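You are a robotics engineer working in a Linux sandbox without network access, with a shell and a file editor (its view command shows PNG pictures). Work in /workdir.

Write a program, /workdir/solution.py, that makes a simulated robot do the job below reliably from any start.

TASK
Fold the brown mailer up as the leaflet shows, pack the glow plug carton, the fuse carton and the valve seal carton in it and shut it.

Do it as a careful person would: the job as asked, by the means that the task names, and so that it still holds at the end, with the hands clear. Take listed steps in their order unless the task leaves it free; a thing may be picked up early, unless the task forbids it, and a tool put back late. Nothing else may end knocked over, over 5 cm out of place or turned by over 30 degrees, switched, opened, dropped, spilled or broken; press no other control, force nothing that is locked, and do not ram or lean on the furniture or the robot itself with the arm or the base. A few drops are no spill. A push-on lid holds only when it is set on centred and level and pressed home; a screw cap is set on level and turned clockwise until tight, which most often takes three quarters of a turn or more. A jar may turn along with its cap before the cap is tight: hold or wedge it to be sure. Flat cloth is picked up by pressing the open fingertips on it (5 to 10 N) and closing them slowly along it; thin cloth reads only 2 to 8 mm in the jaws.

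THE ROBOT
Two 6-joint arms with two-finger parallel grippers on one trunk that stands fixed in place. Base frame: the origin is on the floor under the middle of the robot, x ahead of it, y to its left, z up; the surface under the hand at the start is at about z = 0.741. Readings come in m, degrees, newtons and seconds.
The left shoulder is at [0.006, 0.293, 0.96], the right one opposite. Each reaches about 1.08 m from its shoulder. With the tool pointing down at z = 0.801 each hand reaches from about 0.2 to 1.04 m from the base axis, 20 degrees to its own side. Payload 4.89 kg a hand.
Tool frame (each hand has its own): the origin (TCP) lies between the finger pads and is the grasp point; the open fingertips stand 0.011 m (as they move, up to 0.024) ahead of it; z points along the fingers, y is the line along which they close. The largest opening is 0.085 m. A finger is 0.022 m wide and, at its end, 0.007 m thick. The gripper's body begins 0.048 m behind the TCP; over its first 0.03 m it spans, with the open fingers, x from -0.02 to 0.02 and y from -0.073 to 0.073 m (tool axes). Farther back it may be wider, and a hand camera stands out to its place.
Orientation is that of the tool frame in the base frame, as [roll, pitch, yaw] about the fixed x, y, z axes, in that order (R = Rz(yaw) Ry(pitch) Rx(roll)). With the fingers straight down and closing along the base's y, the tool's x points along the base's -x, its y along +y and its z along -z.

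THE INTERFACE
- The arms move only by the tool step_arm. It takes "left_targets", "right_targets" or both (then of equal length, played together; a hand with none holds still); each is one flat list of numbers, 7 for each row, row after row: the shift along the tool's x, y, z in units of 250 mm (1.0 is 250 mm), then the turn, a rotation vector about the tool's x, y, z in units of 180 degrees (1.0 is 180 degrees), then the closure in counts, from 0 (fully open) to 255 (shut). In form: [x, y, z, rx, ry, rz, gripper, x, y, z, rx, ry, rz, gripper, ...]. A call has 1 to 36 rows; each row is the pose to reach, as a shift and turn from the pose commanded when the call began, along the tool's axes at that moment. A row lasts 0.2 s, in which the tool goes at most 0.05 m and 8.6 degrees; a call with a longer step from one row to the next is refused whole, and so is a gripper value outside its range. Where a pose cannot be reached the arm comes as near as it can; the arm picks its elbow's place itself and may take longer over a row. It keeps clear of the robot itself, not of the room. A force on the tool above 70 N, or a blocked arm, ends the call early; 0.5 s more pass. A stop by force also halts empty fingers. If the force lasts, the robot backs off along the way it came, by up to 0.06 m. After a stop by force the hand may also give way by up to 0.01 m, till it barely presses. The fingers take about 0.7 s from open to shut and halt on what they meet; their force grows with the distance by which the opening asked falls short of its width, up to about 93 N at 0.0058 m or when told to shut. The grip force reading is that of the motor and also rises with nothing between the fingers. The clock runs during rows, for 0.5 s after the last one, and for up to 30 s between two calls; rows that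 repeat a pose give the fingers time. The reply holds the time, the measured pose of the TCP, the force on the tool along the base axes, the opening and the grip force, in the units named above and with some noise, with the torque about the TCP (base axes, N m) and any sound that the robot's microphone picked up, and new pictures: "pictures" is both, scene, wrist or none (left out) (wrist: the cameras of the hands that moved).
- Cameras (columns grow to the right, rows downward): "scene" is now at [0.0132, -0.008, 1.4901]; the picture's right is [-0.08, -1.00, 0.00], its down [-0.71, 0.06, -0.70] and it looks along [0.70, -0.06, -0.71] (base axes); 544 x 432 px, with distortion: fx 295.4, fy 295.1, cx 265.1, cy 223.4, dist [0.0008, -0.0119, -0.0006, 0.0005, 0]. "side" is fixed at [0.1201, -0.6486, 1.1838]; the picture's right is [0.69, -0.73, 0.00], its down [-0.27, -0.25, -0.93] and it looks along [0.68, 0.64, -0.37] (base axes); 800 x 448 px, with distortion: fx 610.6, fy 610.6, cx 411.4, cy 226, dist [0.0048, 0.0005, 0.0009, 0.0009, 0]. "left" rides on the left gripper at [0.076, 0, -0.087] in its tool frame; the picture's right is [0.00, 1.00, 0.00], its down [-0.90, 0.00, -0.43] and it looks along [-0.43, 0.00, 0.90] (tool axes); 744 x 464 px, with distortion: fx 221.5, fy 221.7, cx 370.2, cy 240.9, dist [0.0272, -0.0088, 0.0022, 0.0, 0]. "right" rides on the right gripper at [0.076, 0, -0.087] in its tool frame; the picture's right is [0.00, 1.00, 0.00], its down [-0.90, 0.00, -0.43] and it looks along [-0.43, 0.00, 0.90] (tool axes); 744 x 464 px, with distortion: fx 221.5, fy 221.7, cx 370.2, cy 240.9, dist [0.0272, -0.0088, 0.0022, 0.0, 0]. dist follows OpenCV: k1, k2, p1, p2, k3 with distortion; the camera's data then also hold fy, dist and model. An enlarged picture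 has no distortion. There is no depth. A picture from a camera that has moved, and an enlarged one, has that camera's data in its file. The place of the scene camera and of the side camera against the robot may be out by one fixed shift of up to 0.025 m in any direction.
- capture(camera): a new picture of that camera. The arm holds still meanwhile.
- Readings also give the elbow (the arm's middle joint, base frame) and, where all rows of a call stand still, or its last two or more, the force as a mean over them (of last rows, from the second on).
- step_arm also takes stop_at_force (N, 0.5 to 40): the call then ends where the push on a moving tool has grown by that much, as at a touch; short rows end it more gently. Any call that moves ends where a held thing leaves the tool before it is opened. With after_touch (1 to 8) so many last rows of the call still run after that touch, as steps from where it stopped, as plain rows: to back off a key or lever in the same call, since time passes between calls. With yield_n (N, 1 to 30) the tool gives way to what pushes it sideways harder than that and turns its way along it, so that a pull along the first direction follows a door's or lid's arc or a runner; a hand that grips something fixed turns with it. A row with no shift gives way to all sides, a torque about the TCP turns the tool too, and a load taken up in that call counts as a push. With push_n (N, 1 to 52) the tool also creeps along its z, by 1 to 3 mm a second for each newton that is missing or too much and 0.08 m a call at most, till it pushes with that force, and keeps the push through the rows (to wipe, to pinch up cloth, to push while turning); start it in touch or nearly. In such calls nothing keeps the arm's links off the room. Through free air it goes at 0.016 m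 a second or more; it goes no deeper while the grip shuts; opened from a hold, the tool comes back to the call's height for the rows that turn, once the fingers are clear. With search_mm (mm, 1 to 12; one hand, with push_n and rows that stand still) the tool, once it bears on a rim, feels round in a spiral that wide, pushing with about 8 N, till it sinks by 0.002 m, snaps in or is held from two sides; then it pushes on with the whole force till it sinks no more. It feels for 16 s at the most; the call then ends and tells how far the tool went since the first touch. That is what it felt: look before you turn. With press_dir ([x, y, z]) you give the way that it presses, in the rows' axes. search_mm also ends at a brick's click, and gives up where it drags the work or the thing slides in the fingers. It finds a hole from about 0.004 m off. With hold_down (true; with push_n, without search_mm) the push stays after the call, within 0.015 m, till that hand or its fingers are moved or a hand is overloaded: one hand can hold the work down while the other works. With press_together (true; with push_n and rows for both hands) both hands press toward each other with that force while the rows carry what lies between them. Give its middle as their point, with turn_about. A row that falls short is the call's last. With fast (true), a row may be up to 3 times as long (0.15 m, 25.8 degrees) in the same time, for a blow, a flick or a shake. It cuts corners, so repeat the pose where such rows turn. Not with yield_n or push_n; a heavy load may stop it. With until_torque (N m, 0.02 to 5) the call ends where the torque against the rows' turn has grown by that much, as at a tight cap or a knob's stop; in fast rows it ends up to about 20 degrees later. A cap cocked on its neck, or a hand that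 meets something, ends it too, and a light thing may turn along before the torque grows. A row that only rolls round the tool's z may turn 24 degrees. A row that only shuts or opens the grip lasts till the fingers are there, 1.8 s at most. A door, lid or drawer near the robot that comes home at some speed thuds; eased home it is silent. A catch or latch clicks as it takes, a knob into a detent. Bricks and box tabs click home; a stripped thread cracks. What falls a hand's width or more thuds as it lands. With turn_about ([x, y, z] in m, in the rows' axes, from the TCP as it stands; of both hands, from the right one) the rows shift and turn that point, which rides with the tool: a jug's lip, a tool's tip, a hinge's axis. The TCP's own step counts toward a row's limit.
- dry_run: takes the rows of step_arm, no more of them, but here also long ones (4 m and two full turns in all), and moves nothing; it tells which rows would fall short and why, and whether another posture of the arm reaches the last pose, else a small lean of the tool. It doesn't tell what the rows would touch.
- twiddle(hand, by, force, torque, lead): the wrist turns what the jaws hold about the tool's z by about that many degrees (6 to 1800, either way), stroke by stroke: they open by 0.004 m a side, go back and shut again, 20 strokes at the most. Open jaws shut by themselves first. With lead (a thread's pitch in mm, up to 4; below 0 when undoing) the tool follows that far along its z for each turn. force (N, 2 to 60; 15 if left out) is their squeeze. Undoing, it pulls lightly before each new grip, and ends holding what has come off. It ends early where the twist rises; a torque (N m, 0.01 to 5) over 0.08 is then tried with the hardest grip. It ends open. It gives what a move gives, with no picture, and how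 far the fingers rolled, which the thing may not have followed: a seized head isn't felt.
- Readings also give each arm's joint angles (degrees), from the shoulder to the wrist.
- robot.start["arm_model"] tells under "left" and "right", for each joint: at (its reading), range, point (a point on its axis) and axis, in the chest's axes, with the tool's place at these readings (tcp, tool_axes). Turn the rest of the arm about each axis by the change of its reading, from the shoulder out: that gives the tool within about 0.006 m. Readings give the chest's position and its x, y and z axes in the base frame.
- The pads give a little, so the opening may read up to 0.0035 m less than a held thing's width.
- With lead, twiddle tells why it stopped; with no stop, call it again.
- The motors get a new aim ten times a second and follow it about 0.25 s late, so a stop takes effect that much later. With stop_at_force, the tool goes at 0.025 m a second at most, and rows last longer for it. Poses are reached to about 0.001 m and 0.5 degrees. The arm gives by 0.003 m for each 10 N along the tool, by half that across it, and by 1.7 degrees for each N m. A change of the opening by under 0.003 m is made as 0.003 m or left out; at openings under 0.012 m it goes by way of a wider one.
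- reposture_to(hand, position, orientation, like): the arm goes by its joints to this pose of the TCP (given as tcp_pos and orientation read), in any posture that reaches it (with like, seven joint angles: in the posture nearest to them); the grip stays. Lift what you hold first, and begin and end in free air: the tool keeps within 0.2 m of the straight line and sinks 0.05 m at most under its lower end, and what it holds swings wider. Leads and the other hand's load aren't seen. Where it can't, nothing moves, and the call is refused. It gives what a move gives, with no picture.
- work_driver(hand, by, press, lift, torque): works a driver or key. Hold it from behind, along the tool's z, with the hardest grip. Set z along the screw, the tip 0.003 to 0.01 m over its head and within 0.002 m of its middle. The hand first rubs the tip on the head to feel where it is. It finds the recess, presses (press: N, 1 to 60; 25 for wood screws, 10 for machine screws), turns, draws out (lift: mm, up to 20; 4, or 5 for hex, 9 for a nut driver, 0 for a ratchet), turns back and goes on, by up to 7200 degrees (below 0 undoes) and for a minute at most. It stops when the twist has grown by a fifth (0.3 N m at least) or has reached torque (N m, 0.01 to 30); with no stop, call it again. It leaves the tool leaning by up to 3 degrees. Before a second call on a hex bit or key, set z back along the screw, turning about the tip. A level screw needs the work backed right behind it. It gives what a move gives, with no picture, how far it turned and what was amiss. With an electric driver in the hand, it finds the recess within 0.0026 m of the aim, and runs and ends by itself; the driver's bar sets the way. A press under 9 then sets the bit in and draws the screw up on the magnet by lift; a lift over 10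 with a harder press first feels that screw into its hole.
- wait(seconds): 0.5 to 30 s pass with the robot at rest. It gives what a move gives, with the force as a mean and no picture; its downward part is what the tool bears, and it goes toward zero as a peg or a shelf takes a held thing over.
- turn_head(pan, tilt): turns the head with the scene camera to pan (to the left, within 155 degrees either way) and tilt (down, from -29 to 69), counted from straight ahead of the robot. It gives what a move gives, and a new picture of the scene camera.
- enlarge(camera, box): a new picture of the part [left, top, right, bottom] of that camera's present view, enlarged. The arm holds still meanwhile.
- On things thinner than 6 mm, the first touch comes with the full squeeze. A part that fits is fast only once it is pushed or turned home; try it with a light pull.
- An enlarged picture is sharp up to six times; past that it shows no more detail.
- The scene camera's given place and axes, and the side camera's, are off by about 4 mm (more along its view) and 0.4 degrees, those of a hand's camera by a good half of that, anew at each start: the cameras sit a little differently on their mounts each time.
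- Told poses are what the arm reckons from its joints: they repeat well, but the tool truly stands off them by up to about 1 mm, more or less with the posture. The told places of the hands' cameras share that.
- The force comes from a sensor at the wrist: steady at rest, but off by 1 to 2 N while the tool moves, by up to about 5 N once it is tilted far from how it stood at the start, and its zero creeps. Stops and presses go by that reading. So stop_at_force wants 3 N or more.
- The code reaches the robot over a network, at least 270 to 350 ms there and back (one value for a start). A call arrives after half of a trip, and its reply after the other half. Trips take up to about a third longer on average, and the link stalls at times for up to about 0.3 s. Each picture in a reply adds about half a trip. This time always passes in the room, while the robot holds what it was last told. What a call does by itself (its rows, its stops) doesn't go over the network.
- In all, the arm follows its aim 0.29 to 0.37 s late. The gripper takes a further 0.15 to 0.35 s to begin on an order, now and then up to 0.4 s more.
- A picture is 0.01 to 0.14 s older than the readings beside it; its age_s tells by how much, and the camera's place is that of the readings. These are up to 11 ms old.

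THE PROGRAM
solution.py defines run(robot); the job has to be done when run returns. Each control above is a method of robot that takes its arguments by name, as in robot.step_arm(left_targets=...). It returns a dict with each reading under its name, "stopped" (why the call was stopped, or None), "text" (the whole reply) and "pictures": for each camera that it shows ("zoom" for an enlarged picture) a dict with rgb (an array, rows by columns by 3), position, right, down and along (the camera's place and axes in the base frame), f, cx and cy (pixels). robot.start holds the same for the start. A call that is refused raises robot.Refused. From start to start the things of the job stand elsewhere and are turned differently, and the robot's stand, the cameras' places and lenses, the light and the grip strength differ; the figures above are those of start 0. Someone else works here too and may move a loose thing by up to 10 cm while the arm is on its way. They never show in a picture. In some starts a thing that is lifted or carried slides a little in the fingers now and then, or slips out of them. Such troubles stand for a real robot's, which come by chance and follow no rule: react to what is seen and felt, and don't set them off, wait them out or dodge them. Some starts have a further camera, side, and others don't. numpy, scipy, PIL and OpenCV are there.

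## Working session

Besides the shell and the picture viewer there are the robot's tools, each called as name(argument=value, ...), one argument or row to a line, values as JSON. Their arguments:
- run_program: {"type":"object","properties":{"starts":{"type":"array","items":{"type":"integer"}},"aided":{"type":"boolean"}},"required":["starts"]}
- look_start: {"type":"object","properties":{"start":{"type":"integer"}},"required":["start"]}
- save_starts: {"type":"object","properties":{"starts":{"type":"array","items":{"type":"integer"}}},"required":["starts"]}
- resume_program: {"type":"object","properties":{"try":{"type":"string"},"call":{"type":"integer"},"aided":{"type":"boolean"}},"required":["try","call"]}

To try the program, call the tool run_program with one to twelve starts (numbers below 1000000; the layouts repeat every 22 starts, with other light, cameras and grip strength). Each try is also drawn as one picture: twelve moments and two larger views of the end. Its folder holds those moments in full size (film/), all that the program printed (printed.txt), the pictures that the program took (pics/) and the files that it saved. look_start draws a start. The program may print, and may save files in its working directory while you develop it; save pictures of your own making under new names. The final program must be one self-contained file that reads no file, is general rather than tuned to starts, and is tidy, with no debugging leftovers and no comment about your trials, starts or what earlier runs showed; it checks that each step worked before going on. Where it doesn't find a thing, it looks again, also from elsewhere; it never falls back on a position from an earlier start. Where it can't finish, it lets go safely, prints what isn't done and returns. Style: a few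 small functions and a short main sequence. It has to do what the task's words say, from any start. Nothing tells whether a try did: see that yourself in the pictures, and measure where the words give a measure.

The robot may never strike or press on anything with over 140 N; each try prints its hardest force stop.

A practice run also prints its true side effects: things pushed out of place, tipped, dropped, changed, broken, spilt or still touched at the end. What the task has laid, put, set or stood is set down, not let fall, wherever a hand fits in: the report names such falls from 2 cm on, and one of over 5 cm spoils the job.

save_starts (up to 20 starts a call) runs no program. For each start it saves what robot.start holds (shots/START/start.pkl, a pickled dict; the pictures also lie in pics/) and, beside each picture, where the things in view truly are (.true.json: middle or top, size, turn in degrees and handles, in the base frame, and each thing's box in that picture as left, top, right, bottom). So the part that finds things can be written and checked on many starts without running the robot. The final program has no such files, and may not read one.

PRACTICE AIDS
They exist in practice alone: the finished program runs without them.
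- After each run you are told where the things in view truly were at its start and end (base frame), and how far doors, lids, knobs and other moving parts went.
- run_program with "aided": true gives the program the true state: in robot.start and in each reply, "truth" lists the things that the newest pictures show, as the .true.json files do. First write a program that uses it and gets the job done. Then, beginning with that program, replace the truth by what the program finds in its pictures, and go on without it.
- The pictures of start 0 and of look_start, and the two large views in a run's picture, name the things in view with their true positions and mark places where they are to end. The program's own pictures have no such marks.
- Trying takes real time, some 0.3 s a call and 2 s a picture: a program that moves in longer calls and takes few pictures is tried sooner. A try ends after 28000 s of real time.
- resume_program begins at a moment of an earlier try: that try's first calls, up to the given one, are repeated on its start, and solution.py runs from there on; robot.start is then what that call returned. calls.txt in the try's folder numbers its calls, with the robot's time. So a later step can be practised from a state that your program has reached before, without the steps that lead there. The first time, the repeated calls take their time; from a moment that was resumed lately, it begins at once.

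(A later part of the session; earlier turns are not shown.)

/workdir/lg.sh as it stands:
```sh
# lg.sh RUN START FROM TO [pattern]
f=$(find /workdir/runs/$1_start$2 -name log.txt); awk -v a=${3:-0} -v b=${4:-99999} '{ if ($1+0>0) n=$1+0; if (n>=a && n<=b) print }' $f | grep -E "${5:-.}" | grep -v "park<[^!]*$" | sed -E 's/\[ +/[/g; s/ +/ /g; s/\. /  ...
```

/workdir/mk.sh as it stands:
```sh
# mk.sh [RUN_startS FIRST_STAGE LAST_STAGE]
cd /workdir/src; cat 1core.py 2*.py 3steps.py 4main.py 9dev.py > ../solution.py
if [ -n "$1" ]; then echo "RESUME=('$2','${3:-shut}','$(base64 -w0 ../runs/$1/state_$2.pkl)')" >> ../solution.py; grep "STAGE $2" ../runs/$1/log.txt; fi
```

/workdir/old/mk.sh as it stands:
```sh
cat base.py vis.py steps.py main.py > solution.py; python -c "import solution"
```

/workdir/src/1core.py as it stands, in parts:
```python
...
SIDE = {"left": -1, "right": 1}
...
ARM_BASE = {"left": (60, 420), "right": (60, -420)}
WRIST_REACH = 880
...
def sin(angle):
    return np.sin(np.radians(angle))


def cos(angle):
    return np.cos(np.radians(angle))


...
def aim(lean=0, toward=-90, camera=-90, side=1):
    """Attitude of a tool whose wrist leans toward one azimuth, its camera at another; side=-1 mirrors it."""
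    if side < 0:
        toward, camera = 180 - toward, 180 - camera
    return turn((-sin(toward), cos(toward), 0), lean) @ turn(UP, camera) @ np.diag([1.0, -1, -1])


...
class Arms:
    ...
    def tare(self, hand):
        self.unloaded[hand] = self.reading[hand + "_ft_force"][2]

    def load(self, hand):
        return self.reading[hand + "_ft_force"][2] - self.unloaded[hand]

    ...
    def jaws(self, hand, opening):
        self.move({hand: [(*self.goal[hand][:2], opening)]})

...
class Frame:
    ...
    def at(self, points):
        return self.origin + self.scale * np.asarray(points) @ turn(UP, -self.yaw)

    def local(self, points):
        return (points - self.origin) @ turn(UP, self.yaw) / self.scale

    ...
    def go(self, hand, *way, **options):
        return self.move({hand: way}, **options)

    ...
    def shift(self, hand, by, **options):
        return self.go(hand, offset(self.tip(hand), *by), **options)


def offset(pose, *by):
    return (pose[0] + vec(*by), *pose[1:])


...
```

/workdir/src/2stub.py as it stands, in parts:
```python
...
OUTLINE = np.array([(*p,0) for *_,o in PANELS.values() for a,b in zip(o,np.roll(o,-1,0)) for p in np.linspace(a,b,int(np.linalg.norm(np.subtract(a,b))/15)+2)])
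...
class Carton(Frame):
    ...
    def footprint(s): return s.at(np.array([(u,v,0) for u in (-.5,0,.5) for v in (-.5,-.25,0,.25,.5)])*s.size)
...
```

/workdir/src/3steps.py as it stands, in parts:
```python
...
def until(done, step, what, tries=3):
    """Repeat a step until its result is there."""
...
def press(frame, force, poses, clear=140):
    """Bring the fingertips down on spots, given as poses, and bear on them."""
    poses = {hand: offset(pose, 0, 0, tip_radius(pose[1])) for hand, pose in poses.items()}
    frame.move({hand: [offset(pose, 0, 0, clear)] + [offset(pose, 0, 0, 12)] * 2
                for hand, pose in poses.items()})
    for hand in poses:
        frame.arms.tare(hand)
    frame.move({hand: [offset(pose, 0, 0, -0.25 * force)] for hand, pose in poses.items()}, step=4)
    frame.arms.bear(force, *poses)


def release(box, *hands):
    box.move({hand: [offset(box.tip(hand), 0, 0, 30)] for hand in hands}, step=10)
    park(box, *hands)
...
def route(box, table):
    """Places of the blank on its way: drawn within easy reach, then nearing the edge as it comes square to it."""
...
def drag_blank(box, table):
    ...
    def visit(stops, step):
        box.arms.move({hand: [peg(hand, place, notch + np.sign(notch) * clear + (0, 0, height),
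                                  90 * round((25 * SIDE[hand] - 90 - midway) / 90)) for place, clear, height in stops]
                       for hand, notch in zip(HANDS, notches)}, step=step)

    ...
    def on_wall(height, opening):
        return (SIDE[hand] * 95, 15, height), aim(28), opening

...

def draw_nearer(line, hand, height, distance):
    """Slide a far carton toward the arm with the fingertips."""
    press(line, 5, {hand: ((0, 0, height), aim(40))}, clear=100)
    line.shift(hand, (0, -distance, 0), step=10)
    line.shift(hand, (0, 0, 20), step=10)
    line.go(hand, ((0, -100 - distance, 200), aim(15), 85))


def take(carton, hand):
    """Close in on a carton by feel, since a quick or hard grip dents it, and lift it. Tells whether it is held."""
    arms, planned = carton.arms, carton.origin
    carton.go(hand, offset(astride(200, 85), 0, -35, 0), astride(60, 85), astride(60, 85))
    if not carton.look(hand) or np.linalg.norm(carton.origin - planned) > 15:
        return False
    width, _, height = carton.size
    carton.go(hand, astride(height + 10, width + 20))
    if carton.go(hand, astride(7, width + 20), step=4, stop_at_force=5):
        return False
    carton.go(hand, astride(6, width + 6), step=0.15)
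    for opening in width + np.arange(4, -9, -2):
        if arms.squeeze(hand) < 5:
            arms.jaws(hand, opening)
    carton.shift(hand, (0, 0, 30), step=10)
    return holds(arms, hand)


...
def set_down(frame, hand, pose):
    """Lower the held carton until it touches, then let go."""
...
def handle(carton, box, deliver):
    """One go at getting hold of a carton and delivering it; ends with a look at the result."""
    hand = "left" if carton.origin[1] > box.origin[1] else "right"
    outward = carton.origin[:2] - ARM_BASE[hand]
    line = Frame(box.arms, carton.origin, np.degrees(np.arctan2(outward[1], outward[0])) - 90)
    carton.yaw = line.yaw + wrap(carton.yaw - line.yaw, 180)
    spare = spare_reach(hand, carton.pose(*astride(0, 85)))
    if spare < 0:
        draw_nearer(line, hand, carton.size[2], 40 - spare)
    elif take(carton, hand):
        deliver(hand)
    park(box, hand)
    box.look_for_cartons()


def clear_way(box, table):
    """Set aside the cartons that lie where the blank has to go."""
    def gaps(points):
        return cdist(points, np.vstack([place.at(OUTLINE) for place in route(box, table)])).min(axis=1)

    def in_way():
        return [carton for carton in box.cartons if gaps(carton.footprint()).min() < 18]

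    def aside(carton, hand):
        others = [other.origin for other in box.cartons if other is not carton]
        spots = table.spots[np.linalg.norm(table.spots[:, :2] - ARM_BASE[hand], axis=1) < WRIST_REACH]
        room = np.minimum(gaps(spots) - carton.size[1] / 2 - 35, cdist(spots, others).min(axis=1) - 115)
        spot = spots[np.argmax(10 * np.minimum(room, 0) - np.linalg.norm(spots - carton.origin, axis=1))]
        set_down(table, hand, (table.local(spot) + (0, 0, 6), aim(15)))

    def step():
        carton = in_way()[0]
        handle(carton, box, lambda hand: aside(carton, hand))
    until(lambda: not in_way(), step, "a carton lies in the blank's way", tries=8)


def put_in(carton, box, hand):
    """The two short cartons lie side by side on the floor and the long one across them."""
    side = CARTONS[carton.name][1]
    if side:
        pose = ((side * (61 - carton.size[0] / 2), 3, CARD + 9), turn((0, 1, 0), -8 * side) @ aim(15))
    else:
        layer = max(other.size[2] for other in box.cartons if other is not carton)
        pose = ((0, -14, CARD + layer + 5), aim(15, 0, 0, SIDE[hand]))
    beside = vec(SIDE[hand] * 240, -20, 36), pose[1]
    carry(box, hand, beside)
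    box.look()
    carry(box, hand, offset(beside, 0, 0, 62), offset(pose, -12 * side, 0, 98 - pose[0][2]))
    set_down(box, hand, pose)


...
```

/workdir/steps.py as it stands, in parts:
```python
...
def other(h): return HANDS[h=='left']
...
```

run_program(
  starts=[14,16,17,20],
  aided=true,
)

```text
start 14: the program ran to its end; ended at 83 s after 44 calls; force stops 1, the hardest at 70 N; side effects: post box left front ear is still touched; post box right dust is still touched; picture: runs/041_start14/film.png
truly, at the start (base frame, m): brown mailer middle [0.868, 0.075, 0.741], turned 60.0 degrees; glow plug carton middle [0.846, 0.332, 0.748], turned -77.0 degrees; brown mailer inside top [0.864, 0.077, 0.742], turned 60.0 degrees; fuse carton middle [0.764, -0.259, 0.748], turned -75.0 degrees; valve seal carton middle [0.956, -0.307, 0.748], turned -37.0 degrees; brown mailer tuck flap middle [0.637, 0.208, 0.741], turned to -0.0 degrees (shut 90.0, open 0.0); brown mailer lid middle [0.711, 0.166, 0.741], turned to -0.0 degrees (shut 90.0, open 0.0); brown mailer right lid wing middle [0.768, 0.263, 0.741], turned to 0.0 degrees (shut 90.0, open 0.0); brown mailer left inner wall middle [0.764, -0.105, 0.741], turned to 0.0 degrees (shut 90.0, open 0.0); brown mailer left lid wing middle [0.655, 0.068, 0.741], turned to 0.0 degrees (shut 90.0, open 0.0); brown mailer left wall top middle [0.782, -0.073, 0.741], turned to 0.0 degrees (shut 90.0, open 0.0); brown mailer back wall middle [0.789, 0.121, 0.741], turned to -0.0 degrees (shut 90.0, open 0.0); brown mailer left back ear middle [0.73, 0.016, 0.741], turned to 0.0 degrees (shut 90.0, open 0.0); brown mailer right back ear middle [0.85, 0.224, 0.741], turned to 0.0 degrees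 (shut 90.0, open 0.0); brown mailer left outer wall middle [0.801, -0.04, 0.741], turned to -0.0 degrees (shut 90.0, open 0.0); brown mailer left front ear middle [0.885, -0.073, 0.741], turned to -0.0 degrees (shut 90.0, open 0.0)
truly, at the end (base frame, m): brown mailer middle [0.733, 0.103, 0.741], turned 18.0 degrees; glow plug carton middle [0.811, 0.472, 0.748], turned 5.0 degrees; brown mailer inside top [0.732, 0.107, 0.743], turned 18.0 degrees; fuse carton middle [0.764, -0.259, 0.748], turned -75.0 degrees; valve seal carton middle [0.956, -0.307, 0.748], turned -37.0 degrees; brown mailer left front ear middle [0.646, -0.019, 0.741], turned to -0.6 degrees (shut 90.0, open 0.0); brown mailer right lid wing middle [0.785, 0.309, 0.741], turned to 0.0 degrees (shut 90.0, open 0.0); brown mailer left wall top middle [0.571, 0.05, 0.74], turned to 0.1 degrees (shut 90.0, open 0.0); brown mailer left outer wall middle [0.607, 0.062, 0.741], turned to -0.9 degrees (shut 90.0, open 0.0); brown mailer right back ear middle [0.82, 0.225, 0.741], turned to 0.1 degrees (shut 90.0, open 0.0); brown mailer left inner wall middle [0.535, 0.039, 0.74], turned to 0.0 degrees (shut 90.0, open 0.0); brown mailer lid middle [0.678, 0.275, 0.741], turned to 0.0 degrees (shut 90.0, open 0.0); brown mailer front wall middle [0.761, 0.016, 0.742], turned to 0.0 degrees (shut 90.0, open 0.0); brown mailer left back ear middle [0.591, 0.151, 0.741], turned to 0.0 degrees (shut 90.0, open 0.0); brown mailer right wall top middle [0.896, 0.155, 0.741], turned to 0.0 degrees (shut 90.0, open 0.0); brown mailer right outer wall middle [0.86, 0.144, 0.741], turned to 0.0 degrees (shut 90.0, open 0.0)
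truly, parts that move: brown mailer tuck flap turns from 90 (shut) to 0 (open) degrees: -0 at the start, -0 to -0 on the way, 0 at the end; brown mailer lid turns from 90 (shut) to 0 (open) degrees: -0 at the start, -0 to 0.1 on the way, 0 at the end; brown mailer right lid wing turns from 90 (shut) to 0 (open) degrees: 0 at the start, 0 to 0 on the way, 0 at the end; brown mailer left inner wall turns from 90 (shut) to 0 (open) degrees: 0 at the start, 0 to 0 on the way, 0 at the end; brown mailer left lid wing turns from 90 (shut) to 0 (open) degrees: 0 at the start, 0 to 0 on the way, 0 at the end; brown mailer left wall top turns from 90 (shut) to 0 (open) degrees: 0 at the start, 0 to 0.1 on the way, 0.1 at the end; brown mailer back wall turns from 90 (shut) to 0 (open) degrees: -0 at the start, -0 to -0 on the way, -0 at the end; brown mailer left back ear turns from 90 (shut) to 0 (open) degrees: 0 at the start, 0 to 0 on the way, 0 at the end
Not done: a hand met something in its way
raise_walls 44 fw=0 bw=-0 l=-0 tf=-0 lfe=0 lbe=0 low=-0 lwt=-0 liw=0 llw=0 rfe=0 rbe=0 row=-0 rwt=0 riw=0 rlw=0

start 16: the program ran to its end; ended at 658 s after 329 calls; force stops 0; side effects: none; picture: runs/041_start16/film.png
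truly, at the start (base frame, m): brown mailer middle [0.81, -0.209, 0.738], turned 135.0 degrees; glow plug carton middle [0.834, 0.135, 0.746], turned -128.0 degrees; brown mailer inside top [0.807, -0.212, 0.739], turned 135.0 degrees; fuse carton middle [0.796, -0.557, 0.745], turned -92.0 degrees; valve seal carton middle [1.021, -0.54, 0.745], turned 58.0 degrees; brown mailer right inner wall middle [0.663, -0.062, 0.738], turned to 0.0 degrees (shut 90.0, open 0.0); brown mailer right wall top middle [0.689, -0.088, 0.738], turned to -0.0 degrees (shut 90.0, open 0.0); brown mailer right outer wall middle [0.716, -0.115, 0.738], turned to -0.0 degrees (shut 90.0, open 0.0); brown mailer tuck flap middle [0.622, -0.397, 0.738], turned to -0.0 degrees (shut 90.0, open 0.0); brown mailer right front ear middle [0.789, -0.06, 0.738], turned to -0.0 degrees (shut 90.0, open 0.0); brown mailer right lid wing middle [0.603, -0.257, 0.738], turned to 0.0 degrees (shut 90.0, open 0.0); brown mailer right back ear middle [0.662, -0.187, 0.738], turned to 0.0 degrees (shut 90.0, open 0.0); brown mailer lid middle [0.683, -0.336, 0.738], turned to -0.0 degrees (shut 90.0, open 0.0); brown mailer left lid wing middle [0.763, -0.416, 0.738], turned to 0.0 degrees (shut 90.0, open 0.0); brown mailer back wall middle [0.746, -0.273, 0.738], turned to -0.0 degrees (shut 90.0, open 0.0); brown mailer front wall middle [0.874, -0.145, 0.738], turned to 0.0 degrees (shut 90.0, open 0.0)
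truly, at the end (base frame, m): brown mailer middle [0.742, -0.085, 0.738], turned -99.0 degrees; glow plug carton middle [0.884, 0.226, 0.746], turned 173.0 degrees; brown mailer inside top [0.746, -0.086, 0.739], turned -99.0 degrees; fuse carton middle [0.796, -0.557, 0.745], turned -92.0 degrees; valve seal carton middle [1.014, -0.535, 0.745], turned 58.0 degrees; brown mailer tuck flap middle [0.79, -0.093, 0.947], turned to 0.4 degrees (shut 90.0, open 0.0); brown mailer right lid wing middle [0.778, -0.205, 0.862], turned to 0.6 degrees (shut 90.0, open 0.0); brown mailer right wall top middle [0.727, -0.179, 0.808], turned to 80.0 degrees (shut 90.0, open 0.0); brown mailer right front ear middle [0.696, -0.174, 0.771], turned to 89.5 degrees (shut 90.0, open 0.0); brown mailer lid middle [0.796, -0.094, 0.862], turned to 4.2 degrees (shut 90.0, open 0.0); brown mailer right inner wall middle [0.728, -0.176, 0.774], turned to 99.3 degrees (shut 90.0, open 0.0); brown mailer right outer wall middle [0.727, -0.183, 0.773], turned to 89.7 degrees (shut 90.0, open 0.0); brown mailer front wall middle [0.686, -0.076, 0.772], turned to 89.3 degrees (shut 90.0, open 0.0); brown mailer right back ear middle [0.759, -0.184, 0.771], turned to 89.5 degrees (shut 90.0, open 0.0); brown mailer left lid wing middle [0.814, 0.017, 0.862], turned to -0.1 degrees (shut 90.0, open 0.0); brown mailer left wall top middle [0.757, 0.009, 0.807], turned to 85.5 degrees (shut 90.0, open 0.0)
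truly, parts that move: brown mailer right inner wall turns from 90 (shut) to 0 (open) degrees: 0 at the start, 0 to 110 on the way, 99.3 at the end; brown mailer right wall top turns from 90 (shut) to 0 (open) degrees: -0 at the start, -0 to 80.4 on the way, 80 at the end; brown mailer right outer wall turns from 90 (shut) to 0 (open) degrees: -0 at the start, -0.3 to 90.8 on the way, 89.7 at the end; brown mailer tuck flap turns from 90 (shut) to 0 (open) degrees: -0 at the start, -0 to 1.7 on the way, 0.4 at the end; brown mailer right front ear turns from 90 (shut) to 0 (open) degrees: -0 at the start, -0.1 to 151.2 on the way, 89.5 at the end; brown mailer right lid wing turns from 90 (shut) to 0 (open) degrees: 0 at the start, 0 to 0.7 on the way, 0.6 at the end; brown mailer right back ear turns from 90 (shut) to 0 (open) degrees: 0 at the start, -11.4 to 149 on the way, 89.5 at the end; brown mailer lid turns from 90 (shut) to 0 (open) degrees: -0 at the start, -2.6 to 8.9 on the way, 4.2 at the end
Not done: the valve seal carton is not packed
pack 329 l=4 tf=0 lwt=86 llw=-0 rwt=80 riw=99 rlw=1

start 17: the program ran to its end; ended at 390 s after 173 calls; force stops 0; side effects: post box right side is still touched; post box right inner is still touched; picture: runs/041_start17/film.png
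truly, at the start (base frame, m): brown mailer middle [0.74, -0.241, 0.75], turned -109.0 degrees; glow plug carton middle [0.772, 0.214, 0.757], turned 146.0 degrees; brown mailer inside top [0.744, -0.242, 0.751], turned -109.0 degrees; fuse carton middle [0.642, -0.569, 0.757], turned -132.0 degrees; valve seal carton middle [0.81, -0.537, 0.756], turned 123.0 degrees; brown mailer right front ear middle [0.616, -0.325, 0.75], turned to -0.0 degrees (shut 90.0, open 0.0); brown mailer right inner wall middle [0.672, -0.437, 0.75], turned to 0.0 degrees (shut 90.0, open 0.0); brown mailer right wall top middle [0.684, -0.402, 0.75], turned to 0.0 degrees (shut 90.0, open 0.0); brown mailer left front ear middle [0.694, -0.098, 0.75], turned to -0.0 degrees (shut 90.0, open 0.0); brown mailer right outer wall middle [0.697, -0.366, 0.75], turned to -0.0 degrees (shut 90.0, open 0.0); brown mailer front wall middle [0.654, -0.211, 0.75], turned to 0.0 degrees (shut 90.0, open 0.0); brown mailer left wall top middle [0.795, -0.079, 0.75], turned to 0.0 degrees (shut 90.0, open 0.0); brown mailer left inner wall middle [0.807, -0.044, 0.75], turned to 0.0 degrees (shut 90.0, open 0.0); brown mailer left outer wall middle [0.783, -0.115, 0.75], turned to -0.0 degrees (shut 90.0, open 0.0); brown mailer right back ear middle [0.786, -0.383, 0.75], turned to 0.0 degrees (shut 90.0, open 0.0)
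truly, at the end (base frame, m): brown mailer middle [0.601, -0.267, 0.924], turned -84.0 degrees; glow plug carton middle [0.772, 0.214, 0.757], turned 146.0 degrees; brown mailer inside top [0.605, -0.266, 0.924], turned -84.0 degrees; fuse carton middle [0.642, -0.569, 0.757], turned -132.0 degrees; valve seal carton middle [0.81, -0.537, 0.756], turned 123.0 degrees; brown mailer right outer wall middle [0.62, -0.35, 0.984], turned to 89.3 degrees (shut 90.0, open 0.0); brown mailer right inner wall middle [0.62, -0.334, 0.985], turned to 105.7 degrees (shut 90.0, open 0.0); brown mailer right wall top middle [0.629, -0.336, 1.017], turned to 58.5 degrees (shut 90.0, open 0.0); brown mailer right front ear middle [0.585, -0.347, 0.995], turned to 89.4 degrees (shut 90.0, open 0.0); brown mailer right back ear middle [0.656, -0.345, 0.975], turned to 89.4 degrees (shut 90.0, open 0.0); brown mailer right lid wing middle [0.717, -0.335, 1.048], turned to 1.2 degrees (shut 90.0, open 0.0); brown mailer front wall middle [0.55, -0.258, 0.972], turned to 80.8 degrees (shut 90.0, open 0.0); brown mailer back wall middle [0.669, -0.255, 0.938], turned to 80.8 degrees (shut 90.0, open 0.0); brown mailer left inner wall middle [0.579, -0.07, 0.86], turned to 0.1 degrees (shut 90.0, open 0.0); brown mailer lid middle [0.706, -0.227, 1.015], turned to -1.1 degrees (shut 90.0, open 0.0); brown mailer left wall top middle [0.583, -0.105, 0.872], turned to -0.1 degrees (shut 90.0, open 0.0)
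truly, parts that move: brown mailer right front ear turns from 90 (shut) to 0 (open) degrees: -0 at the start, -0 to 151.9 on the way, 89.4 at the end; brown mailer right inner wall turns from 90 (shut) to 0 (open) degrees: 0 at the start, 0 to 111.4 on the way, 105.7 at the end; brown mailer right wall top turns from 90 (shut) to 0 (open) degrees: 0 at the start, 0 to 71.9 on the way, 58.5 at the end; brown mailer left front ear turns from 90 (shut) to 0 (open) degrees: -0 at the start, -0 to 152 on the way, 74.9 at the end; brown mailer right outer wall turns from 90 (shut) to 0 (open) degrees: -0 at the start, -0 to 90.3 on the way, 89.3 at the end; brown mailer front wall turns from 90 (shut) to 0 (open) degrees: 0 at the start, -3.9 to 129.5 on the way, 80.8 at the end; brown mailer left wall top turns from 90 (shut) to 0 (open) degrees: 0 at the start, -0.1 to 0.2 on the way, -0.1 at the end; brown mailer left inner wall turns from 90 (shut) to 0 (open) degrees: 0 at the start, 0 to 0.1 on the way, 0.1 at the end
Not done: the right wall is not locked
close_sides 173 fw=81 bw=81 l=-1 tf=1 lfe=79 lbe=78 low=33 lwt=-0 liw=0 llw=0 rwt=58 riw=106 rlw=1

start 20: the program ran to its end; ended at 877 s after 436 calls; force stops 0; side effects: valve seal carton was let fall 4 cm into its place; picture: runs/041_start20/film.png
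truly, at the start (base frame, m): brown mailer middle [0.74, -0.03, 0.737], turned -93.0 degrees; glow plug carton middle [0.949, 0.365, 0.745], turned -24.0 degrees; brown mailer inside top [0.744, -0.03, 0.739], turned -93.0 degrees; fuse carton middle [0.952, -0.38, 0.743], turned -20.0 degrees; valve seal carton middle [1.042, -0.184, 0.745], turned 166.0 degrees; brown mailer left inner wall middle [0.752, 0.178, 0.737], turned to 0.0 degrees (shut 90.0, open 0.0); brown mailer left front ear middle [0.658, 0.095, 0.737], turned to -0.0 degrees (shut 90.0, open 0.0); brown mailer left wall top middle [0.75, 0.141, 0.737], turned to 0.0 degrees (shut 90.0, open 0.0); brown mailer left outer wall middle [0.748, 0.103, 0.737], turned to -0.0 degrees (shut 90.0, open 0.0); brown mailer right front ear middle [0.644, -0.145, 0.737], turned to -0.0 degrees (shut 90.0, open 0.0); brown mailer right inner wall middle [0.729, -0.237, 0.737], turned to 0.0 degrees (shut 90.0, open 0.0); brown mailer right wall top middle [0.731, -0.2, 0.737], turned to 0.0 degrees (shut 90.0, open 0.0); brown mailer front wall middle [0.65, -0.025, 0.737], turned to -0.0 degrees (shut 90.0, open 0.0); brown mailer left back ear middle [0.837, 0.085, 0.737], turned to 0.0 degrees (shut 90.0, open 0.0); brown mailer right outer wall middle [0.733, -0.162, 0.737], turned to -0.0 degrees (shut 90.0, open 0.0); brown mailer right back ear middle [0.823, -0.154, 0.737], turned to 0.0 degrees (shut 90.0, open 0.0)
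truly, at the end (base frame, m): brown mailer middle [0.831, -0.287, 0.737], turned -106.0 degrees; glow plug carton middle [0.867, -0.068, 0.745], turned 74.0 degrees; brown mailer inside top [0.835, -0.288, 0.739], turned -106.0 degrees; fuse carton middle [0.852, -0.351, 0.774], turned 136.0 degrees; valve seal carton middle [0.812, -0.316, 0.748], turned -20.0 degrees; brown mailer tuck flap middle [0.822, -0.284, 0.931], turned to 1.3 degrees (shut 90.0, open 0.0); brown mailer front wall middle [0.776, -0.272, 0.771], turned to 89.5 degrees (shut 90.0, open 0.0); brown mailer lid middle [0.861, -0.295, 0.855], turned to 27.1 degrees (shut 90.0, open 0.0); brown mailer left lid wing middle [0.888, -0.186, 0.853], turned to 6.9 degrees (shut 90.0, open 0.0); brown mailer left wall top middle [0.857, -0.195, 0.806], turned to 92.8 degrees (shut 90.0, open 0.0); brown mailer right lid wing middle [0.831, -0.404, 0.855], turned to -0.9 degrees (shut 90.0, open 0.0); brown mailer left front ear middle [0.826, -0.187, 0.771], turned to 89.5 degrees (shut 90.0, open 0.0); brown mailer right wall top middle [0.806, -0.379, 0.806], turned to 85.8 degrees (shut 90.0, open 0.0); brown mailer right front ear middle [0.775, -0.37, 0.771], turned to 89.5 degrees (shut 90.0, open 0.0); brown mailer left inner wall middle [0.856, -0.199, 0.772], turned to 86.6 degrees (shut 90.0, open 0.0); brown mailer left outer wall middle [0.857, -0.192, 0.772], turned to 89.6 degrees (shut 90.0, open 0.0)
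truly, parts that move: brown mailer left inner wall turns from 90 (shut) to 0 (open) degrees: 0 at the start, 0 to 109.6 on the way, 86.6 at the end; brown mailer left front ear turns from 90 (shut) to 0 (open) degrees: -0 at the start, -0 to 152.8 on the way, 89.5 at the end; brown mailer left wall top turns from 90 (shut) to 0 (open) degrees: 0 at the start, 0 to 93.6 on the way, 92.8 at the end; brown mailer left outer wall turns from 90 (shut) to 0 (open) degrees: -0 at the start, -0 to 90.3 on the way, 89.6 at the end; brown mailer right front ear turns from 90 (shut) to 0 (open) degrees: -0 at the start, -0 to 151.8 on the way, 89.5 at the end; brown mailer right inner wall turns from 90 (shut) to 0 (open) degrees: 0 at the start, 0 to 109.3 on the way, 93.6 at the end; brown mailer right wall top turns from 90 (shut) to 0 (open) degrees: 0 at the start, 0 to 85.8 on the way, 85.8 at the end; brown mailer front wall turns from 90 (shut) to 0 (open) degrees: -0 at the start, -4.5 to 133 on the way, 89.5 at the end
Not done: the glow plug carton is not packed
pack 436 l=27 tf=1 llw=7 rwt=86 rlw=-1
```

```bash
cd /workdir && sh lg.sh 041 14 40 96 "." 250;  sh lg.sh 041 17 0 175 "LOOK|!!|latch|roll|draw_w" 170 | grep -v "held thing"; sh lg.sh 041 16 0 400 "LOOK.*drag|!!|draw_near|carton " 190 | grep -v "held thing" | head -32
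```

```text
41 LOOK true_box<look_for_cartons moved [0 0 2.1] 0.0
 carton glow plug [313.7 249.8 0.1] -145 [32 110 17] tilt 0
41 ==== STAGE raise_walls
42 74s visit<drag_blank | l [105.8 243.2 20.4] F[0 0 0] w9.5 g0 | r [-166.4 -75.5 20 ] F[0 1 0] w8.7 g0
43 76s visit<drag_blank | l [100.7 239 0.6] F[1 1 -1] w9.5 g0 | r [-161.7 -70.7 0.3] F[0 0 0] w8.7 g0
44 83s visit<drag_blank | l [187.8 154.7 0.7] F[1 -1 2] w9.5 g0 | r [-216.3 178.9 0.3] F[0 0 0] w8.7 g0 !! stopped in row 29 (left hand): the force on the tool passed its limit at 70 N (the readings are from after the stop); the commanded pose is now
4 LOOK true_box<survey moved [740 -241 750] -109.0
13 LOOK true_box<survey moved [0 0 1.4] -0.0
20 LOOK true_box<look_for_cartons moved [0 0 1.4] 0.1
27 LOOK true_box<drag_blank moved [-10.8 17.7 1.4] -5.2
34 LOOK true_box<drag_blank moved [-0.2 3.7 1.4] -0.6
53 LOOK true_box<fold_back_wall moved [7 0.5 1.4] 6.1 bw=72 fw=2 lbe=-6 l=3
69 LOOK true_box<fold_front_wall moved [-0.8 5 1.4] -3.2 fw=66 rbe=-6
77 LOOK true_box<shove moved [0.5 2.9 1.4] 0.3 bw=67 fw=62 l=-0
94 LOOK true_box<fold_ears moved [-1.1 1.9 1.4] -0.5 bw=65 fw=60 lbe=77 lfe=78
103 LOOK true_box<crease_side moved [0.9 2.1 1.4] -1.1 low=41
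108 LOOK true_box<prepare_side moved [0.2 -2 1.4] -0.1
126 LOOK true_box<fold_ears moved [0.8 2.1 1.4] 0.4 rbe=78 rfe=78
135 LOOK true_box<crease_side moved [-0.2 2 1.4] 1.0 row=41
141 LOOK true_box<prepare_side moved [0.1 -1 1.4] 0.2 l=3
149 LOOK true_box<shove moved [-0.3 -5.9 1.4] 0.2 low=39 l=-1 row=39
150 331s draw_walls_up<close_sides | l [-100.2 -0 84.6] F[-1 0 1] w83.6 g0
151 333s draw_walls_up<close_sides | l [-100.3 0.5 69.5] F[-1 -1 5] w84.0 g2
152 350s draw_walls_up<close_sides | l [-96 0.6 61.2] F[-3 0 7] w40.5 g0
155 LOOK true_box<close_sides moved [3 0.2 1.4] -0.2 bw=85 fw=81 low=33
156 354s roll_side<close_side | l [-98.8 -0 61.3] F[-2 0 7] w40.5 g0 | r [277.5 15 58.2] F[-1 0 0] w62.5 g0
157 358s roll_side<close_side | r [148.2 14.7 127.4] F[0 0 -1] w62.0 g0
158 362s roll_side<close_side | r [81.8 14.7 77.9] F[0 0 2] w62.5 g0
159 367s roll_side<close_side | r [92.5 14.7 22.6] F[-3 1 -1] w15.2 g1
160 369s latch_side<close_side | r [94.9 15 24.4] F[1 -2 -1] w9.2 g83
161 372s latch_side<close_side | r [94.5 14.3 17.9] F[-1 0 -1] w9.7 g46
162 374s latch_side<close_side | r [94.5 14.3 17.9] F[0 -2 12] w9.2 g46
163 375s latch_side<close_side | r [94.5 14.3 17.8] F[1 -3 18] w9.2 g46
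164 376s latch_side<close_side | r [94.5 14.3 17.8] F[2 -4 24] w9.2 g46
165 378s latch_side<close_side | r [94.4 14.3 17.8] F[2 -5 30] w9.2 g46
166 379s latch_side<close_side | r [94.4 14.4 17.8] F[3 -7 36] w9.2 g46
167 381s latch_side<close_side | r [94.4 14.4 17.7] F[3 -8 40] w9.2 g46
168 383s latch_side<close_side | r [94.4 14.5 29.9] F[-2 0 -1] w24.0 g0
169 385s latch_side<close_side | r [96 15.2 88.9] F[1 1 -4] w26.4 g13
173 LOOK true_box<close_side moved [197.2 -64.2 175.4] 9.6 bw=81 rbe=89 rfe=89 riw=106 row=89 rwt=58
 carton valve seal [-383.6 83.5 0.1] -167 [53 66 17] tilt 0
 carton fuse [-237.1 255.1 0.1] -137 [48 75 17] tilt 0
 carton glow plug [227.2 -259.4 0.1] -173 [31 108 19] tilt 0
 carton glow plug [256.6 -359 0.1] -232 [31 108 19] tilt 0
43 78s visit<drag_blank | l [276.4 -21.6 1.2] F[0 0 0] w9.2 g0 | r [-118.4 58 3 ] F[0 1 6] w7.9 g0 !! right hand out of reach, approached as far as the arm can: row 24 (row 24: joint 6 at it
47 LOOK true_box<drag_blank moved [4.4 10.8 2.1] -28.3
54 LOOK true_box<drag_blank moved [3.6 1.6 2.1] -1.6
61 LOOK true_box<drag_blank moved [3.3 14 2.1] -3.4
68 LOOK true_box<drag_blank moved [4.7 2.1 2.1] 0.2
200 441s latch_side<close_side | r [94.8 15.5 15.4] F[2 -4 17] w9.2 g12 !! heard: click, click
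226 488s latch_side<close_side | l [-95.2 14.3 16.7] F[-2 -3 13] w9.7 g11 !! heard: click, click
247 518s press<draw_nearer | r [407.5 345.7 37.3] F[0 -2 0]
248 519s press<draw_nearer | r [407.5 345.5 23.8] F[0 -2 0]
251 525s draw_nearer<handle | r [410.5 243.1 21.5] F[0 -2 0]
252 526s draw_nearer<handle | r [410.5 242.9 41.1] F[0 -3 -1]
253 528s draw_nearer<handle | r [413.3 142.2 200.4] F[0 -1 0] w85.1 g0
259 538s press<draw_nearer | r [405.4 343.8 35.3] F[0 -2 0]
260 540s press<draw_nearer | r [405.2 343.8 23.6] F[0 -2 2]
262 544s draw_nearer<handle | r [408.4 242.5 21.1] F[0 -2 0]
263 546s draw_nearer<handle | r [408.2 242.6 41.6] F[0 -3 -1]
264 547s draw_nearer<handle | r [412.1 142.5 199.5] F[0 -1 0] w85.1 g0
270 558s press<draw_nearer | r [404 343.7 35.8] F[0 -2 0]
271 560s press<draw_nearer | r [404 343.6 23.4] F[1 -2 2]
273 564s draw_nearer<handle | r [407.9 243.2 21.5] F[0 -2 0]
274 566s draw_nearer<handle | r [407.6 243.1 41.4] F[0 -3 -1]
275 567s draw_nearer<handle | r [411.9 142.9 199.1] F[0 -1 0] w85.1 g0
281 578s press<draw_nearer | r [406.5 341.7 36.9] F[0 -3 0]
282 580s press<draw_nearer | r [406.2 342 24.1] F[0 -3 0]
285 585s draw_nearer<handle | r [408.5 241.9 21.3] F[0 -2 0]
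286 586s draw_nearer<handle | r [408.4 242.2 40.4] F[0 -3 -1]
287 588s draw_nearer<handle | r [412.5 141.5 199.4] F[0 -1 0] w84.7 g0
293 599s press<draw_nearer | r [404.4 341.4 37 ] F[1 -3 0]
```

```bash
cd /workdir && grep -n STAGE runs/041_start20/log.txt; sh lg.sh 041 20 190 330 "LOOK.*put|!!|carton |set_down|carry" 170 | head -50
```

```text
19:21 ==== STAGE clear_way
20:21 ==== STAGE raise_walls
77:87 ==== STAGE prepare_sides
143:166 ==== STAGE close_sides
187:220 ==== STAGE pack
203 468s latch_side<close_side | l [-95.2 14.2 17.4] F[1 2 -1] w9.2 g28 !! heard: click, click
 carton valve seal [149.4 202.6 1.1] -6 [49 60 18] tilt 0
 carton valve seal [143.9 108.1 1.1] -6 [49 60 18] tilt 0
262 568s take<handle | r [166.9 99.3 36.1] F[0 0 0] w47.5 g1 !! stopped in row 3 (right hand): the held thing left the tool; the commanded pose is now the measured one
280 602s carry<put_in | r [239.6 -20.3 36.7] F[0 0 -1] w48.4 g11
283 LOOK true_box<put_in moved [1.6 -12.9 2.1] -8.7
284 605s carry<put_in | r [239.9 -19.8 99.1] F[0 0 0] w48.4 g11
285 608s carry<put_in | r [-25.3 2.8 99.7] F[0 0 0] w48.4 g12
286 610s carry<set_down | r [-36.7 4.7 71.8] F[6 -5 51] w50.4 g23
287 611s set_down<put_in | r [-37.8 6.7 68.9] F[1 -2 5] w49.9 g18
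288 613s set_down<put_in | r [-37.7 6.7 71.9] F[0 -1 4] w56.8 g0
289 615s set_down<put_in | r [-26.7 -15.7 150.3] F[0 -1 0] w56.8 g0
 carton valve seal [41.3 -40.6 4.1] 22 [49 60 18] tilt 90
305 647s carry<put_in | r [239.9 -21.2 37.2] F[1 0 0] w44.9 g4
308 LOOK true_box<put_in moved [0 0 2.1] 0.0 liw=94
309 651s carry<put_in | r [240.1 -21.2 99.6] F[1 0 -1] w44.9 g5
310 653s carry<put_in | r [27 1.4 98.9] F[0 0 -1] w44.9 g5
311 656s carry<set_down | r [29.6 1.5 73.7] F[-5 -1 52] w48.4 g21
312 657s set_down<put_in | r [28.8 2.1 74.5] F[2 -1 6] w45.5 g8
313 660s set_down<put_in | r [28.6 1.6 76.2] F[1 0 0] w52.8 g0
314 662s set_down<put_in | r [16.7 -20.1 154.2] F[0 1 0] w52.8 g0
 carton valve seal [47.6 -7.6 4.1] 0 [49 60 18] tilt 180
 carton fuse [67.1 38.1 4.1] 22 [45 70 15] tilt 90
329 690s carry<put_in | l [-261.1 -57.8 35.8] F[0 0 -1] w29.3 g5 !! left hand out of reach, approached as far as the arm can: row 9 (row 9: joint 3 at its end (1 is at th
```

```bash
cd /workdir && grep "^44 " runs/041_start14/log.txt; tail -3 runs/041_start14/calls.txt | cut -c1-600; sh lg.sh 041 20 220 290 "LOOK" 170; python - <<'E'
import pickle,numpy as np
L=pickle.load(open('/workdir/tmp/lay.pkl','rb'))
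for s,l in L.items():
    y=np.clip(l['o'][1],-50,50); out=[]
    for n,(c,yaw,size) in l['C'].items():
        b=np.array((60,420 if c[1]>y else -420)); d=c[:2]-b; r=np.linalg.norm(d); th=abs((yaw-np.degrees(np.arctan2(d[1],d[0]))+90)%180-90)
        out.append(f"{n[0]} u{y-c[1]:.0f} v{c[0]-l['x0']-l['k']*c[1]:.0f}"+(f" FAR{r-63*np.cos(np.radians(th)):.0f}" if r-63*np.cos(np.radians(th))>880 else ''))
    print(s,round(l['o'][1]),*out,sep=' | ')
E
```

```text
44 83s visit<drag_blank | l [187.8 154.7   0.7] F[ 1 -1  2] w9.5 g0 | r [-216.3  178.9    0.3] F[0 0 0] w8.7 g0 !! stopped in row 29 (left hand): the force on the tool passed its limit at 70 N (the readings are from after the stop); the commanded pose is now the measured one
42 74.2 s step_arm
43 76.4 s step_arm
44 82.9 s step_arm
220 LOOK true_box<close_sides moved [0 0 2.1] -0.3 l=3
224 LOOK true_box<look_for_cartons moved [0 0 2.1] 0.3 l=4
236 LOOK true_box<look_for_cartons moved [0 0 2.1] 0.0
243 LOOK true_box<look_for_cartons moved [0 0 2.1] 0.0
252 LOOK true_box<look_for_cartons moved [-29.1 21.3 2.1] -3.9 l=28
268 LOOK true_box<look_for_cartons moved [0 0 2.1] 0.0
283 LOOK true_box<put_in moved [1.6 -12.9 2.1] -8.7
0 | -131 | g u-357 v115 | f u342 v162 | v u383 v320
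1 | 64 | g u-357 v196 | f u276 v262 | v u383 v319
2 | -14 | g u-457 v137 | f u360 v73 | v u393 v263
3 | -29 | g u-350 v129 | f u282 v152 | v u343 v319
4 | 31 | g u-402 v133 | f u330 v63 | v u212 v79
5 | -81 | g u-343 v183 | f u231 v374 FAR895 | v u421 v360
6 | 75 | g u-270 v365 | f u223 v270 | v u328 v97
7 | 78 | g u-374 v103 | f u331 v305 | v u259 v103
8 | 41 | g u-330 v235 | f u283 v315 | v u310 v136
9 | 30 | g u-304 v207 | f u300 v165 | v u343 v277
10 | 68 | g u-363 v142 | f u262 v105 | v u240 v289
11 | 68 | g u-234 v358 | f u388 v203 | v u306 v55
12 | -114 | g u-299 v164 | f u414 v173 | v u367 v302
13 | 82 | g u-325 v288 | f u266 v55 | v u158 v326
14 | 75 | g u-282 v246 | f u309 v114 | v u357 v302
15 | -167 | g u-270 v163 | f u339 v314 | v u429 v139
16 | -209 | g u-185 v161 | f u507 v204 | v u490 v427 FAR942
17 | -241 | g u-264 v168 | f u519 v85 | v u487 v251
18 | -18 | g u-345 v196 | f u162 v382 FAR881 | v u297 v291
19 | -209 | g u-223 v289 | f u403 v318 | v u519 v340
20 | -30 | g u-395 v249 | f u350 v330 | v u154 v399 FAR954
21 | -90 | g u-306 v69 | f u307 v95 | v u175 v403 FAR945
```

View /workdir/runs/041_start20/film.png

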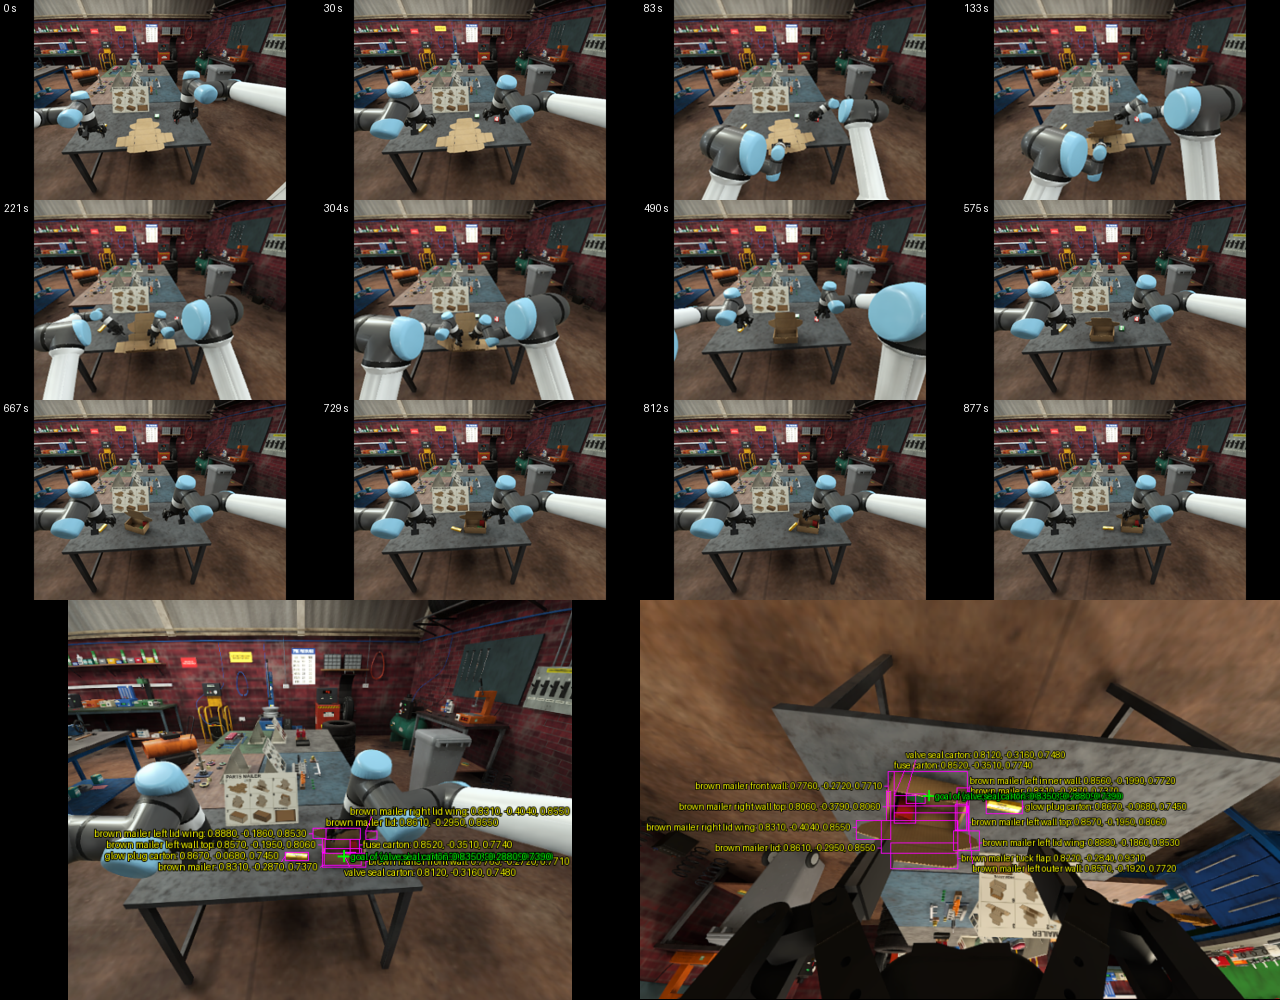

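```bash
cd /workdir && python - <<'E'
s=open('src/3steps.py').read()
s=s.replace("90 * round((25 * SIDE[hand] - 90 - midway) / 90))","90 * round((25 * SIDE[hand] - 180 - midway) / 90))")
s=s.replace('''    arms.tare(hand)
    box.go(hand, on_wall(18, 8), step=2)
    for height in range(12, -6, -3):
        box.go(hand, on_wall(height, 8), step=2)
        if arms.load(hand) > (20 if arms.clicks >= clicks + 2 else 50):
            break
    box.go(hand, on_wall(15, 8), on_wall(17, 24), on_wall(30, 24), step=5)''','''    arms.jaws(hand, 9.3)
    arms.tare(hand)
    for height in range(12, -12, -3):
        box.go(hand, on_wall(height, 9.3), step=2)
        if arms.load(hand) > (20 if arms.clicks >= clicks + 2 else 50):
            break
    box.go(hand, on_wall(15, 9.3), on_wall(17, 24), on_wall(30, 24), step=5)''')
a=s.index('def draw_nearer'); b=s.index('def take')
s=s[:a]+'''def draw_nearer(carton, line, hand, distance):
    """Hook the fingertips behind a far carton and draw it along the line toward the arm."""
    slant = carton.yaw - line.yaw
    behind_it = 0.5 / np.max(np.abs([sin(slant), cos(slant)]) / carton.size[:2])
    hook = ((0, behind_it + 26, 12), aim(40), 0)
    line.go(hand, offset(hook, 0, -90, 130), offset(hook, 0, -20, 32))
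    if not line.go(hand, offset(hook, 0, 0, 20), hook, step=5, stop_at_force=5):
        line.shift(hand, (0, -distance, 0), step=10, stop_at_force=8)
    line.shift(hand, (0, 0, 30), step=10)
    line.go(hand, ((0, -100 - distance, 200), aim(15), 85))


'''+s[b:]
s=s.replace('''    if spare < 0:
        draw_nearer(line, hand, carton.size[2], 40 - spare)''','''    if spare < -15:
        draw_nearer(carton, line, hand, 15 - spare)''')
a=s.index('def clear_way'); b=s.index('def put_in')
s=s[:a]+'''def clear_way(box, table):
    """Set aside the cartons that lie where the blank has to go, or that the raised lid would screen."""
    def gaps(points):
        swept = np.vstack([place.at(OUTLINE) for place in route(box, table)])
        return np.minimum(cdist(points, swept).min(axis=1), np.abs(table.local(points)[:, 0]) - 200)

    def in_way():
        return [carton for carton in box.cartons if gaps(carton.footprint()).min() < 18]

    def aside(carton, hand):
        others = [other.origin for other in box.cartons if other is not carton]
        spots = table.spots[np.linalg.norm(table.spots[:, :2] - ARM_BASE[hand], axis=1) < WRIST_REACH]
        room = np.min([gaps(spots) - carton.size[1] / 2 - 35, cdist(spots, others).min(axis=1) - 115,
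                       SIDE[hand] * table.local(spots)[:, 0] - 320], axis=0)
        spot = spots[np.argmax(10 * np.minimum(room, 0) - np.linalg.norm(spots - carton.origin, axis=1))]
        set_down(table, hand, (table.local(spot) + (0, 0, 6), aim(15)))

    def step():
        carton = in_way()[0]
        handle(carton, box, lambda hand: aside(carton, hand))
    until(lambda: not in_way(), step, "a carton lies in the blank's way", tries=9)


'''+s[b:]
open('src/3steps.py','w').write(s)
E
sh mk.sh 041_start17 close_sides shut
```

```text
149 ==== STAGE close_sides
```

resume_program(
  try="runs/041_start17",
  call=149,
  aided=true,
)

```text
start 17: the program ran to its end; ended at 748 s after 216 calls; force stops 0; side effects: none; picture: runs/042_start17/film.png
truly, at the start (base frame, m): brown mailer middle [0.74, -0.241, 0.75], turned -109.0 degrees; glow plug carton middle [0.772, 0.214, 0.757], turned 146.0 degrees; brown mailer inside top [0.744, -0.242, 0.751], turned -109.0 degrees; fuse carton middle [0.642, -0.569, 0.757], turned -132.0 degrees; valve seal carton middle [0.81, -0.537, 0.756], turned 123.0 degrees; brown mailer right front ear middle [0.616, -0.325, 0.75], turned to -0.0 degrees (shut 90.0, open 0.0); brown mailer right inner wall middle [0.672, -0.437, 0.75], turned to 0.0 degrees (shut 90.0, open 0.0); brown mailer right wall top middle [0.684, -0.402, 0.75], turned to 0.0 degrees (shut 90.0, open 0.0); brown mailer left front ear middle [0.694, -0.098, 0.75], turned to -0.0 degrees (shut 90.0, open 0.0); brown mailer right outer wall middle [0.697, -0.366, 0.75], turned to -0.0 degrees (shut 90.0, open 0.0); brown mailer front wall middle [0.654, -0.211, 0.75], turned to 0.0 degrees (shut 90.0, open 0.0); brown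 mailer left wall top middle [0.795, -0.079, 0.75], turned to 0.0 degrees (shut 90.0, open 0.0); brown mailer left inner wall middle [0.807, -0.044, 0.75], turned to 0.0 degrees (shut 90.0, open 0.0); brown mailer left outer wall middle [0.783, -0.115, 0.75], turned to -0.0 degrees (shut 90.0, open 0.0); brown mailer right back ear middle [0.786, -0.383, 0.75], turned to 0.0 degrees (shut 90.0, open 0.0)
truly, at the end (base frame, m): brown mailer middle [0.716, 0.162, 0.75], turned -90.0 degrees; glow plug carton middle [0.701, 0.151, 0.776], turned 90.0 degrees; brown mailer inside top [0.72, 0.162, 0.751], turned -90.0 degrees; fuse carton middle [0.718, 0.124, 0.76], turned -179.0 degrees; valve seal carton middle [0.716, 0.191, 0.759], turned 180.0 degrees; brown mailer left wall top middle [0.715, 0.257, 0.819], turned to 85.4 degrees (shut 90.0, open 0.0); brown mailer right wall top middle [0.717, 0.067, 0.82], turned to 77.4 degrees (shut 90.0, open 0.0); brown mailer left front ear middle [0.684, 0.257, 0.783], turned to 89.5 degrees (shut 90.0, open 0.0); brown mailer left outer wall middle [0.715, 0.261, 0.785], turned to 89.6 degrees (shut 90.0, open 0.0); brown mailer right front ear middle [0.685, 0.067, 0.783], turned to 89.5 degrees (shut 90.0, open 0.0); brown mailer left lid wing middle [0.717, 0.25, 0.791], turned to 89.2 degrees (shut 90.0, open 0.0); brown mailer left inner wall middle [0.715, 0.254, 0.785], turned to 94.0 degrees (shut 90.0, open 0.0); brown mailer right outer wall middle [0.717, 0.064, 0.785], turned to 89.7 degrees (shut 90.0, open 0.0); brown mailer right lid wing middle [0.718, 0.075, 0.791], turned to 89.2 degrees (shut 90.0, open 0.0); brown mailer right inner wall middle [0.717, 0.071, 0.786], turned to 101.9 degrees (shut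 90.0, open 0.0); brown mailer left back ear middle [0.746, 0.258, 0.783], turned to 89.5 degrees (shut 90.0, open 0.0)
truly, parts that move: brown mailer right front ear turns from 90 (shut) to 0 (open) degrees: -0 at the start, -0 to 151.9 on the way, 89.5 at the end; brown mailer right inner wall turns from 90 (shut) to 0 (open) degrees: 0 at the start, 0 to 111.1 on the way, 101.9 at the end; brown mailer right wall top turns from 90 (shut) to 0 (open) degrees: 0 at the start, 0 to 80.6 on the way, 77.4 at the end; brown mailer left front ear turns from 90 (shut) to 0 (open) degrees: -0 at the start, -0 to 152 on the way, 89.5 at the end; brown mailer right outer wall turns from 90 (shut) to 0 (open) degrees: -0 at the start, -0 to 90.3 on the way, 89.7 at the end; brown mailer front wall turns from 90 (shut) to 0 (open) degrees: 0 at the start, -3.9 to 129.5 on the way, 89.3 at the end; brown mailer left wall top turns from 90 (shut) to 0 (open) degrees: 0 at the start, 0 to 87.1 on the way, 85.4 at the end; brown mailer left inner wall turns from 90 (shut) to 0 (open) degrees: 0 at the start, 0 to 111 on the way, 94 at the end
shut 365 lwt=85 rwt=77 riw=102
```

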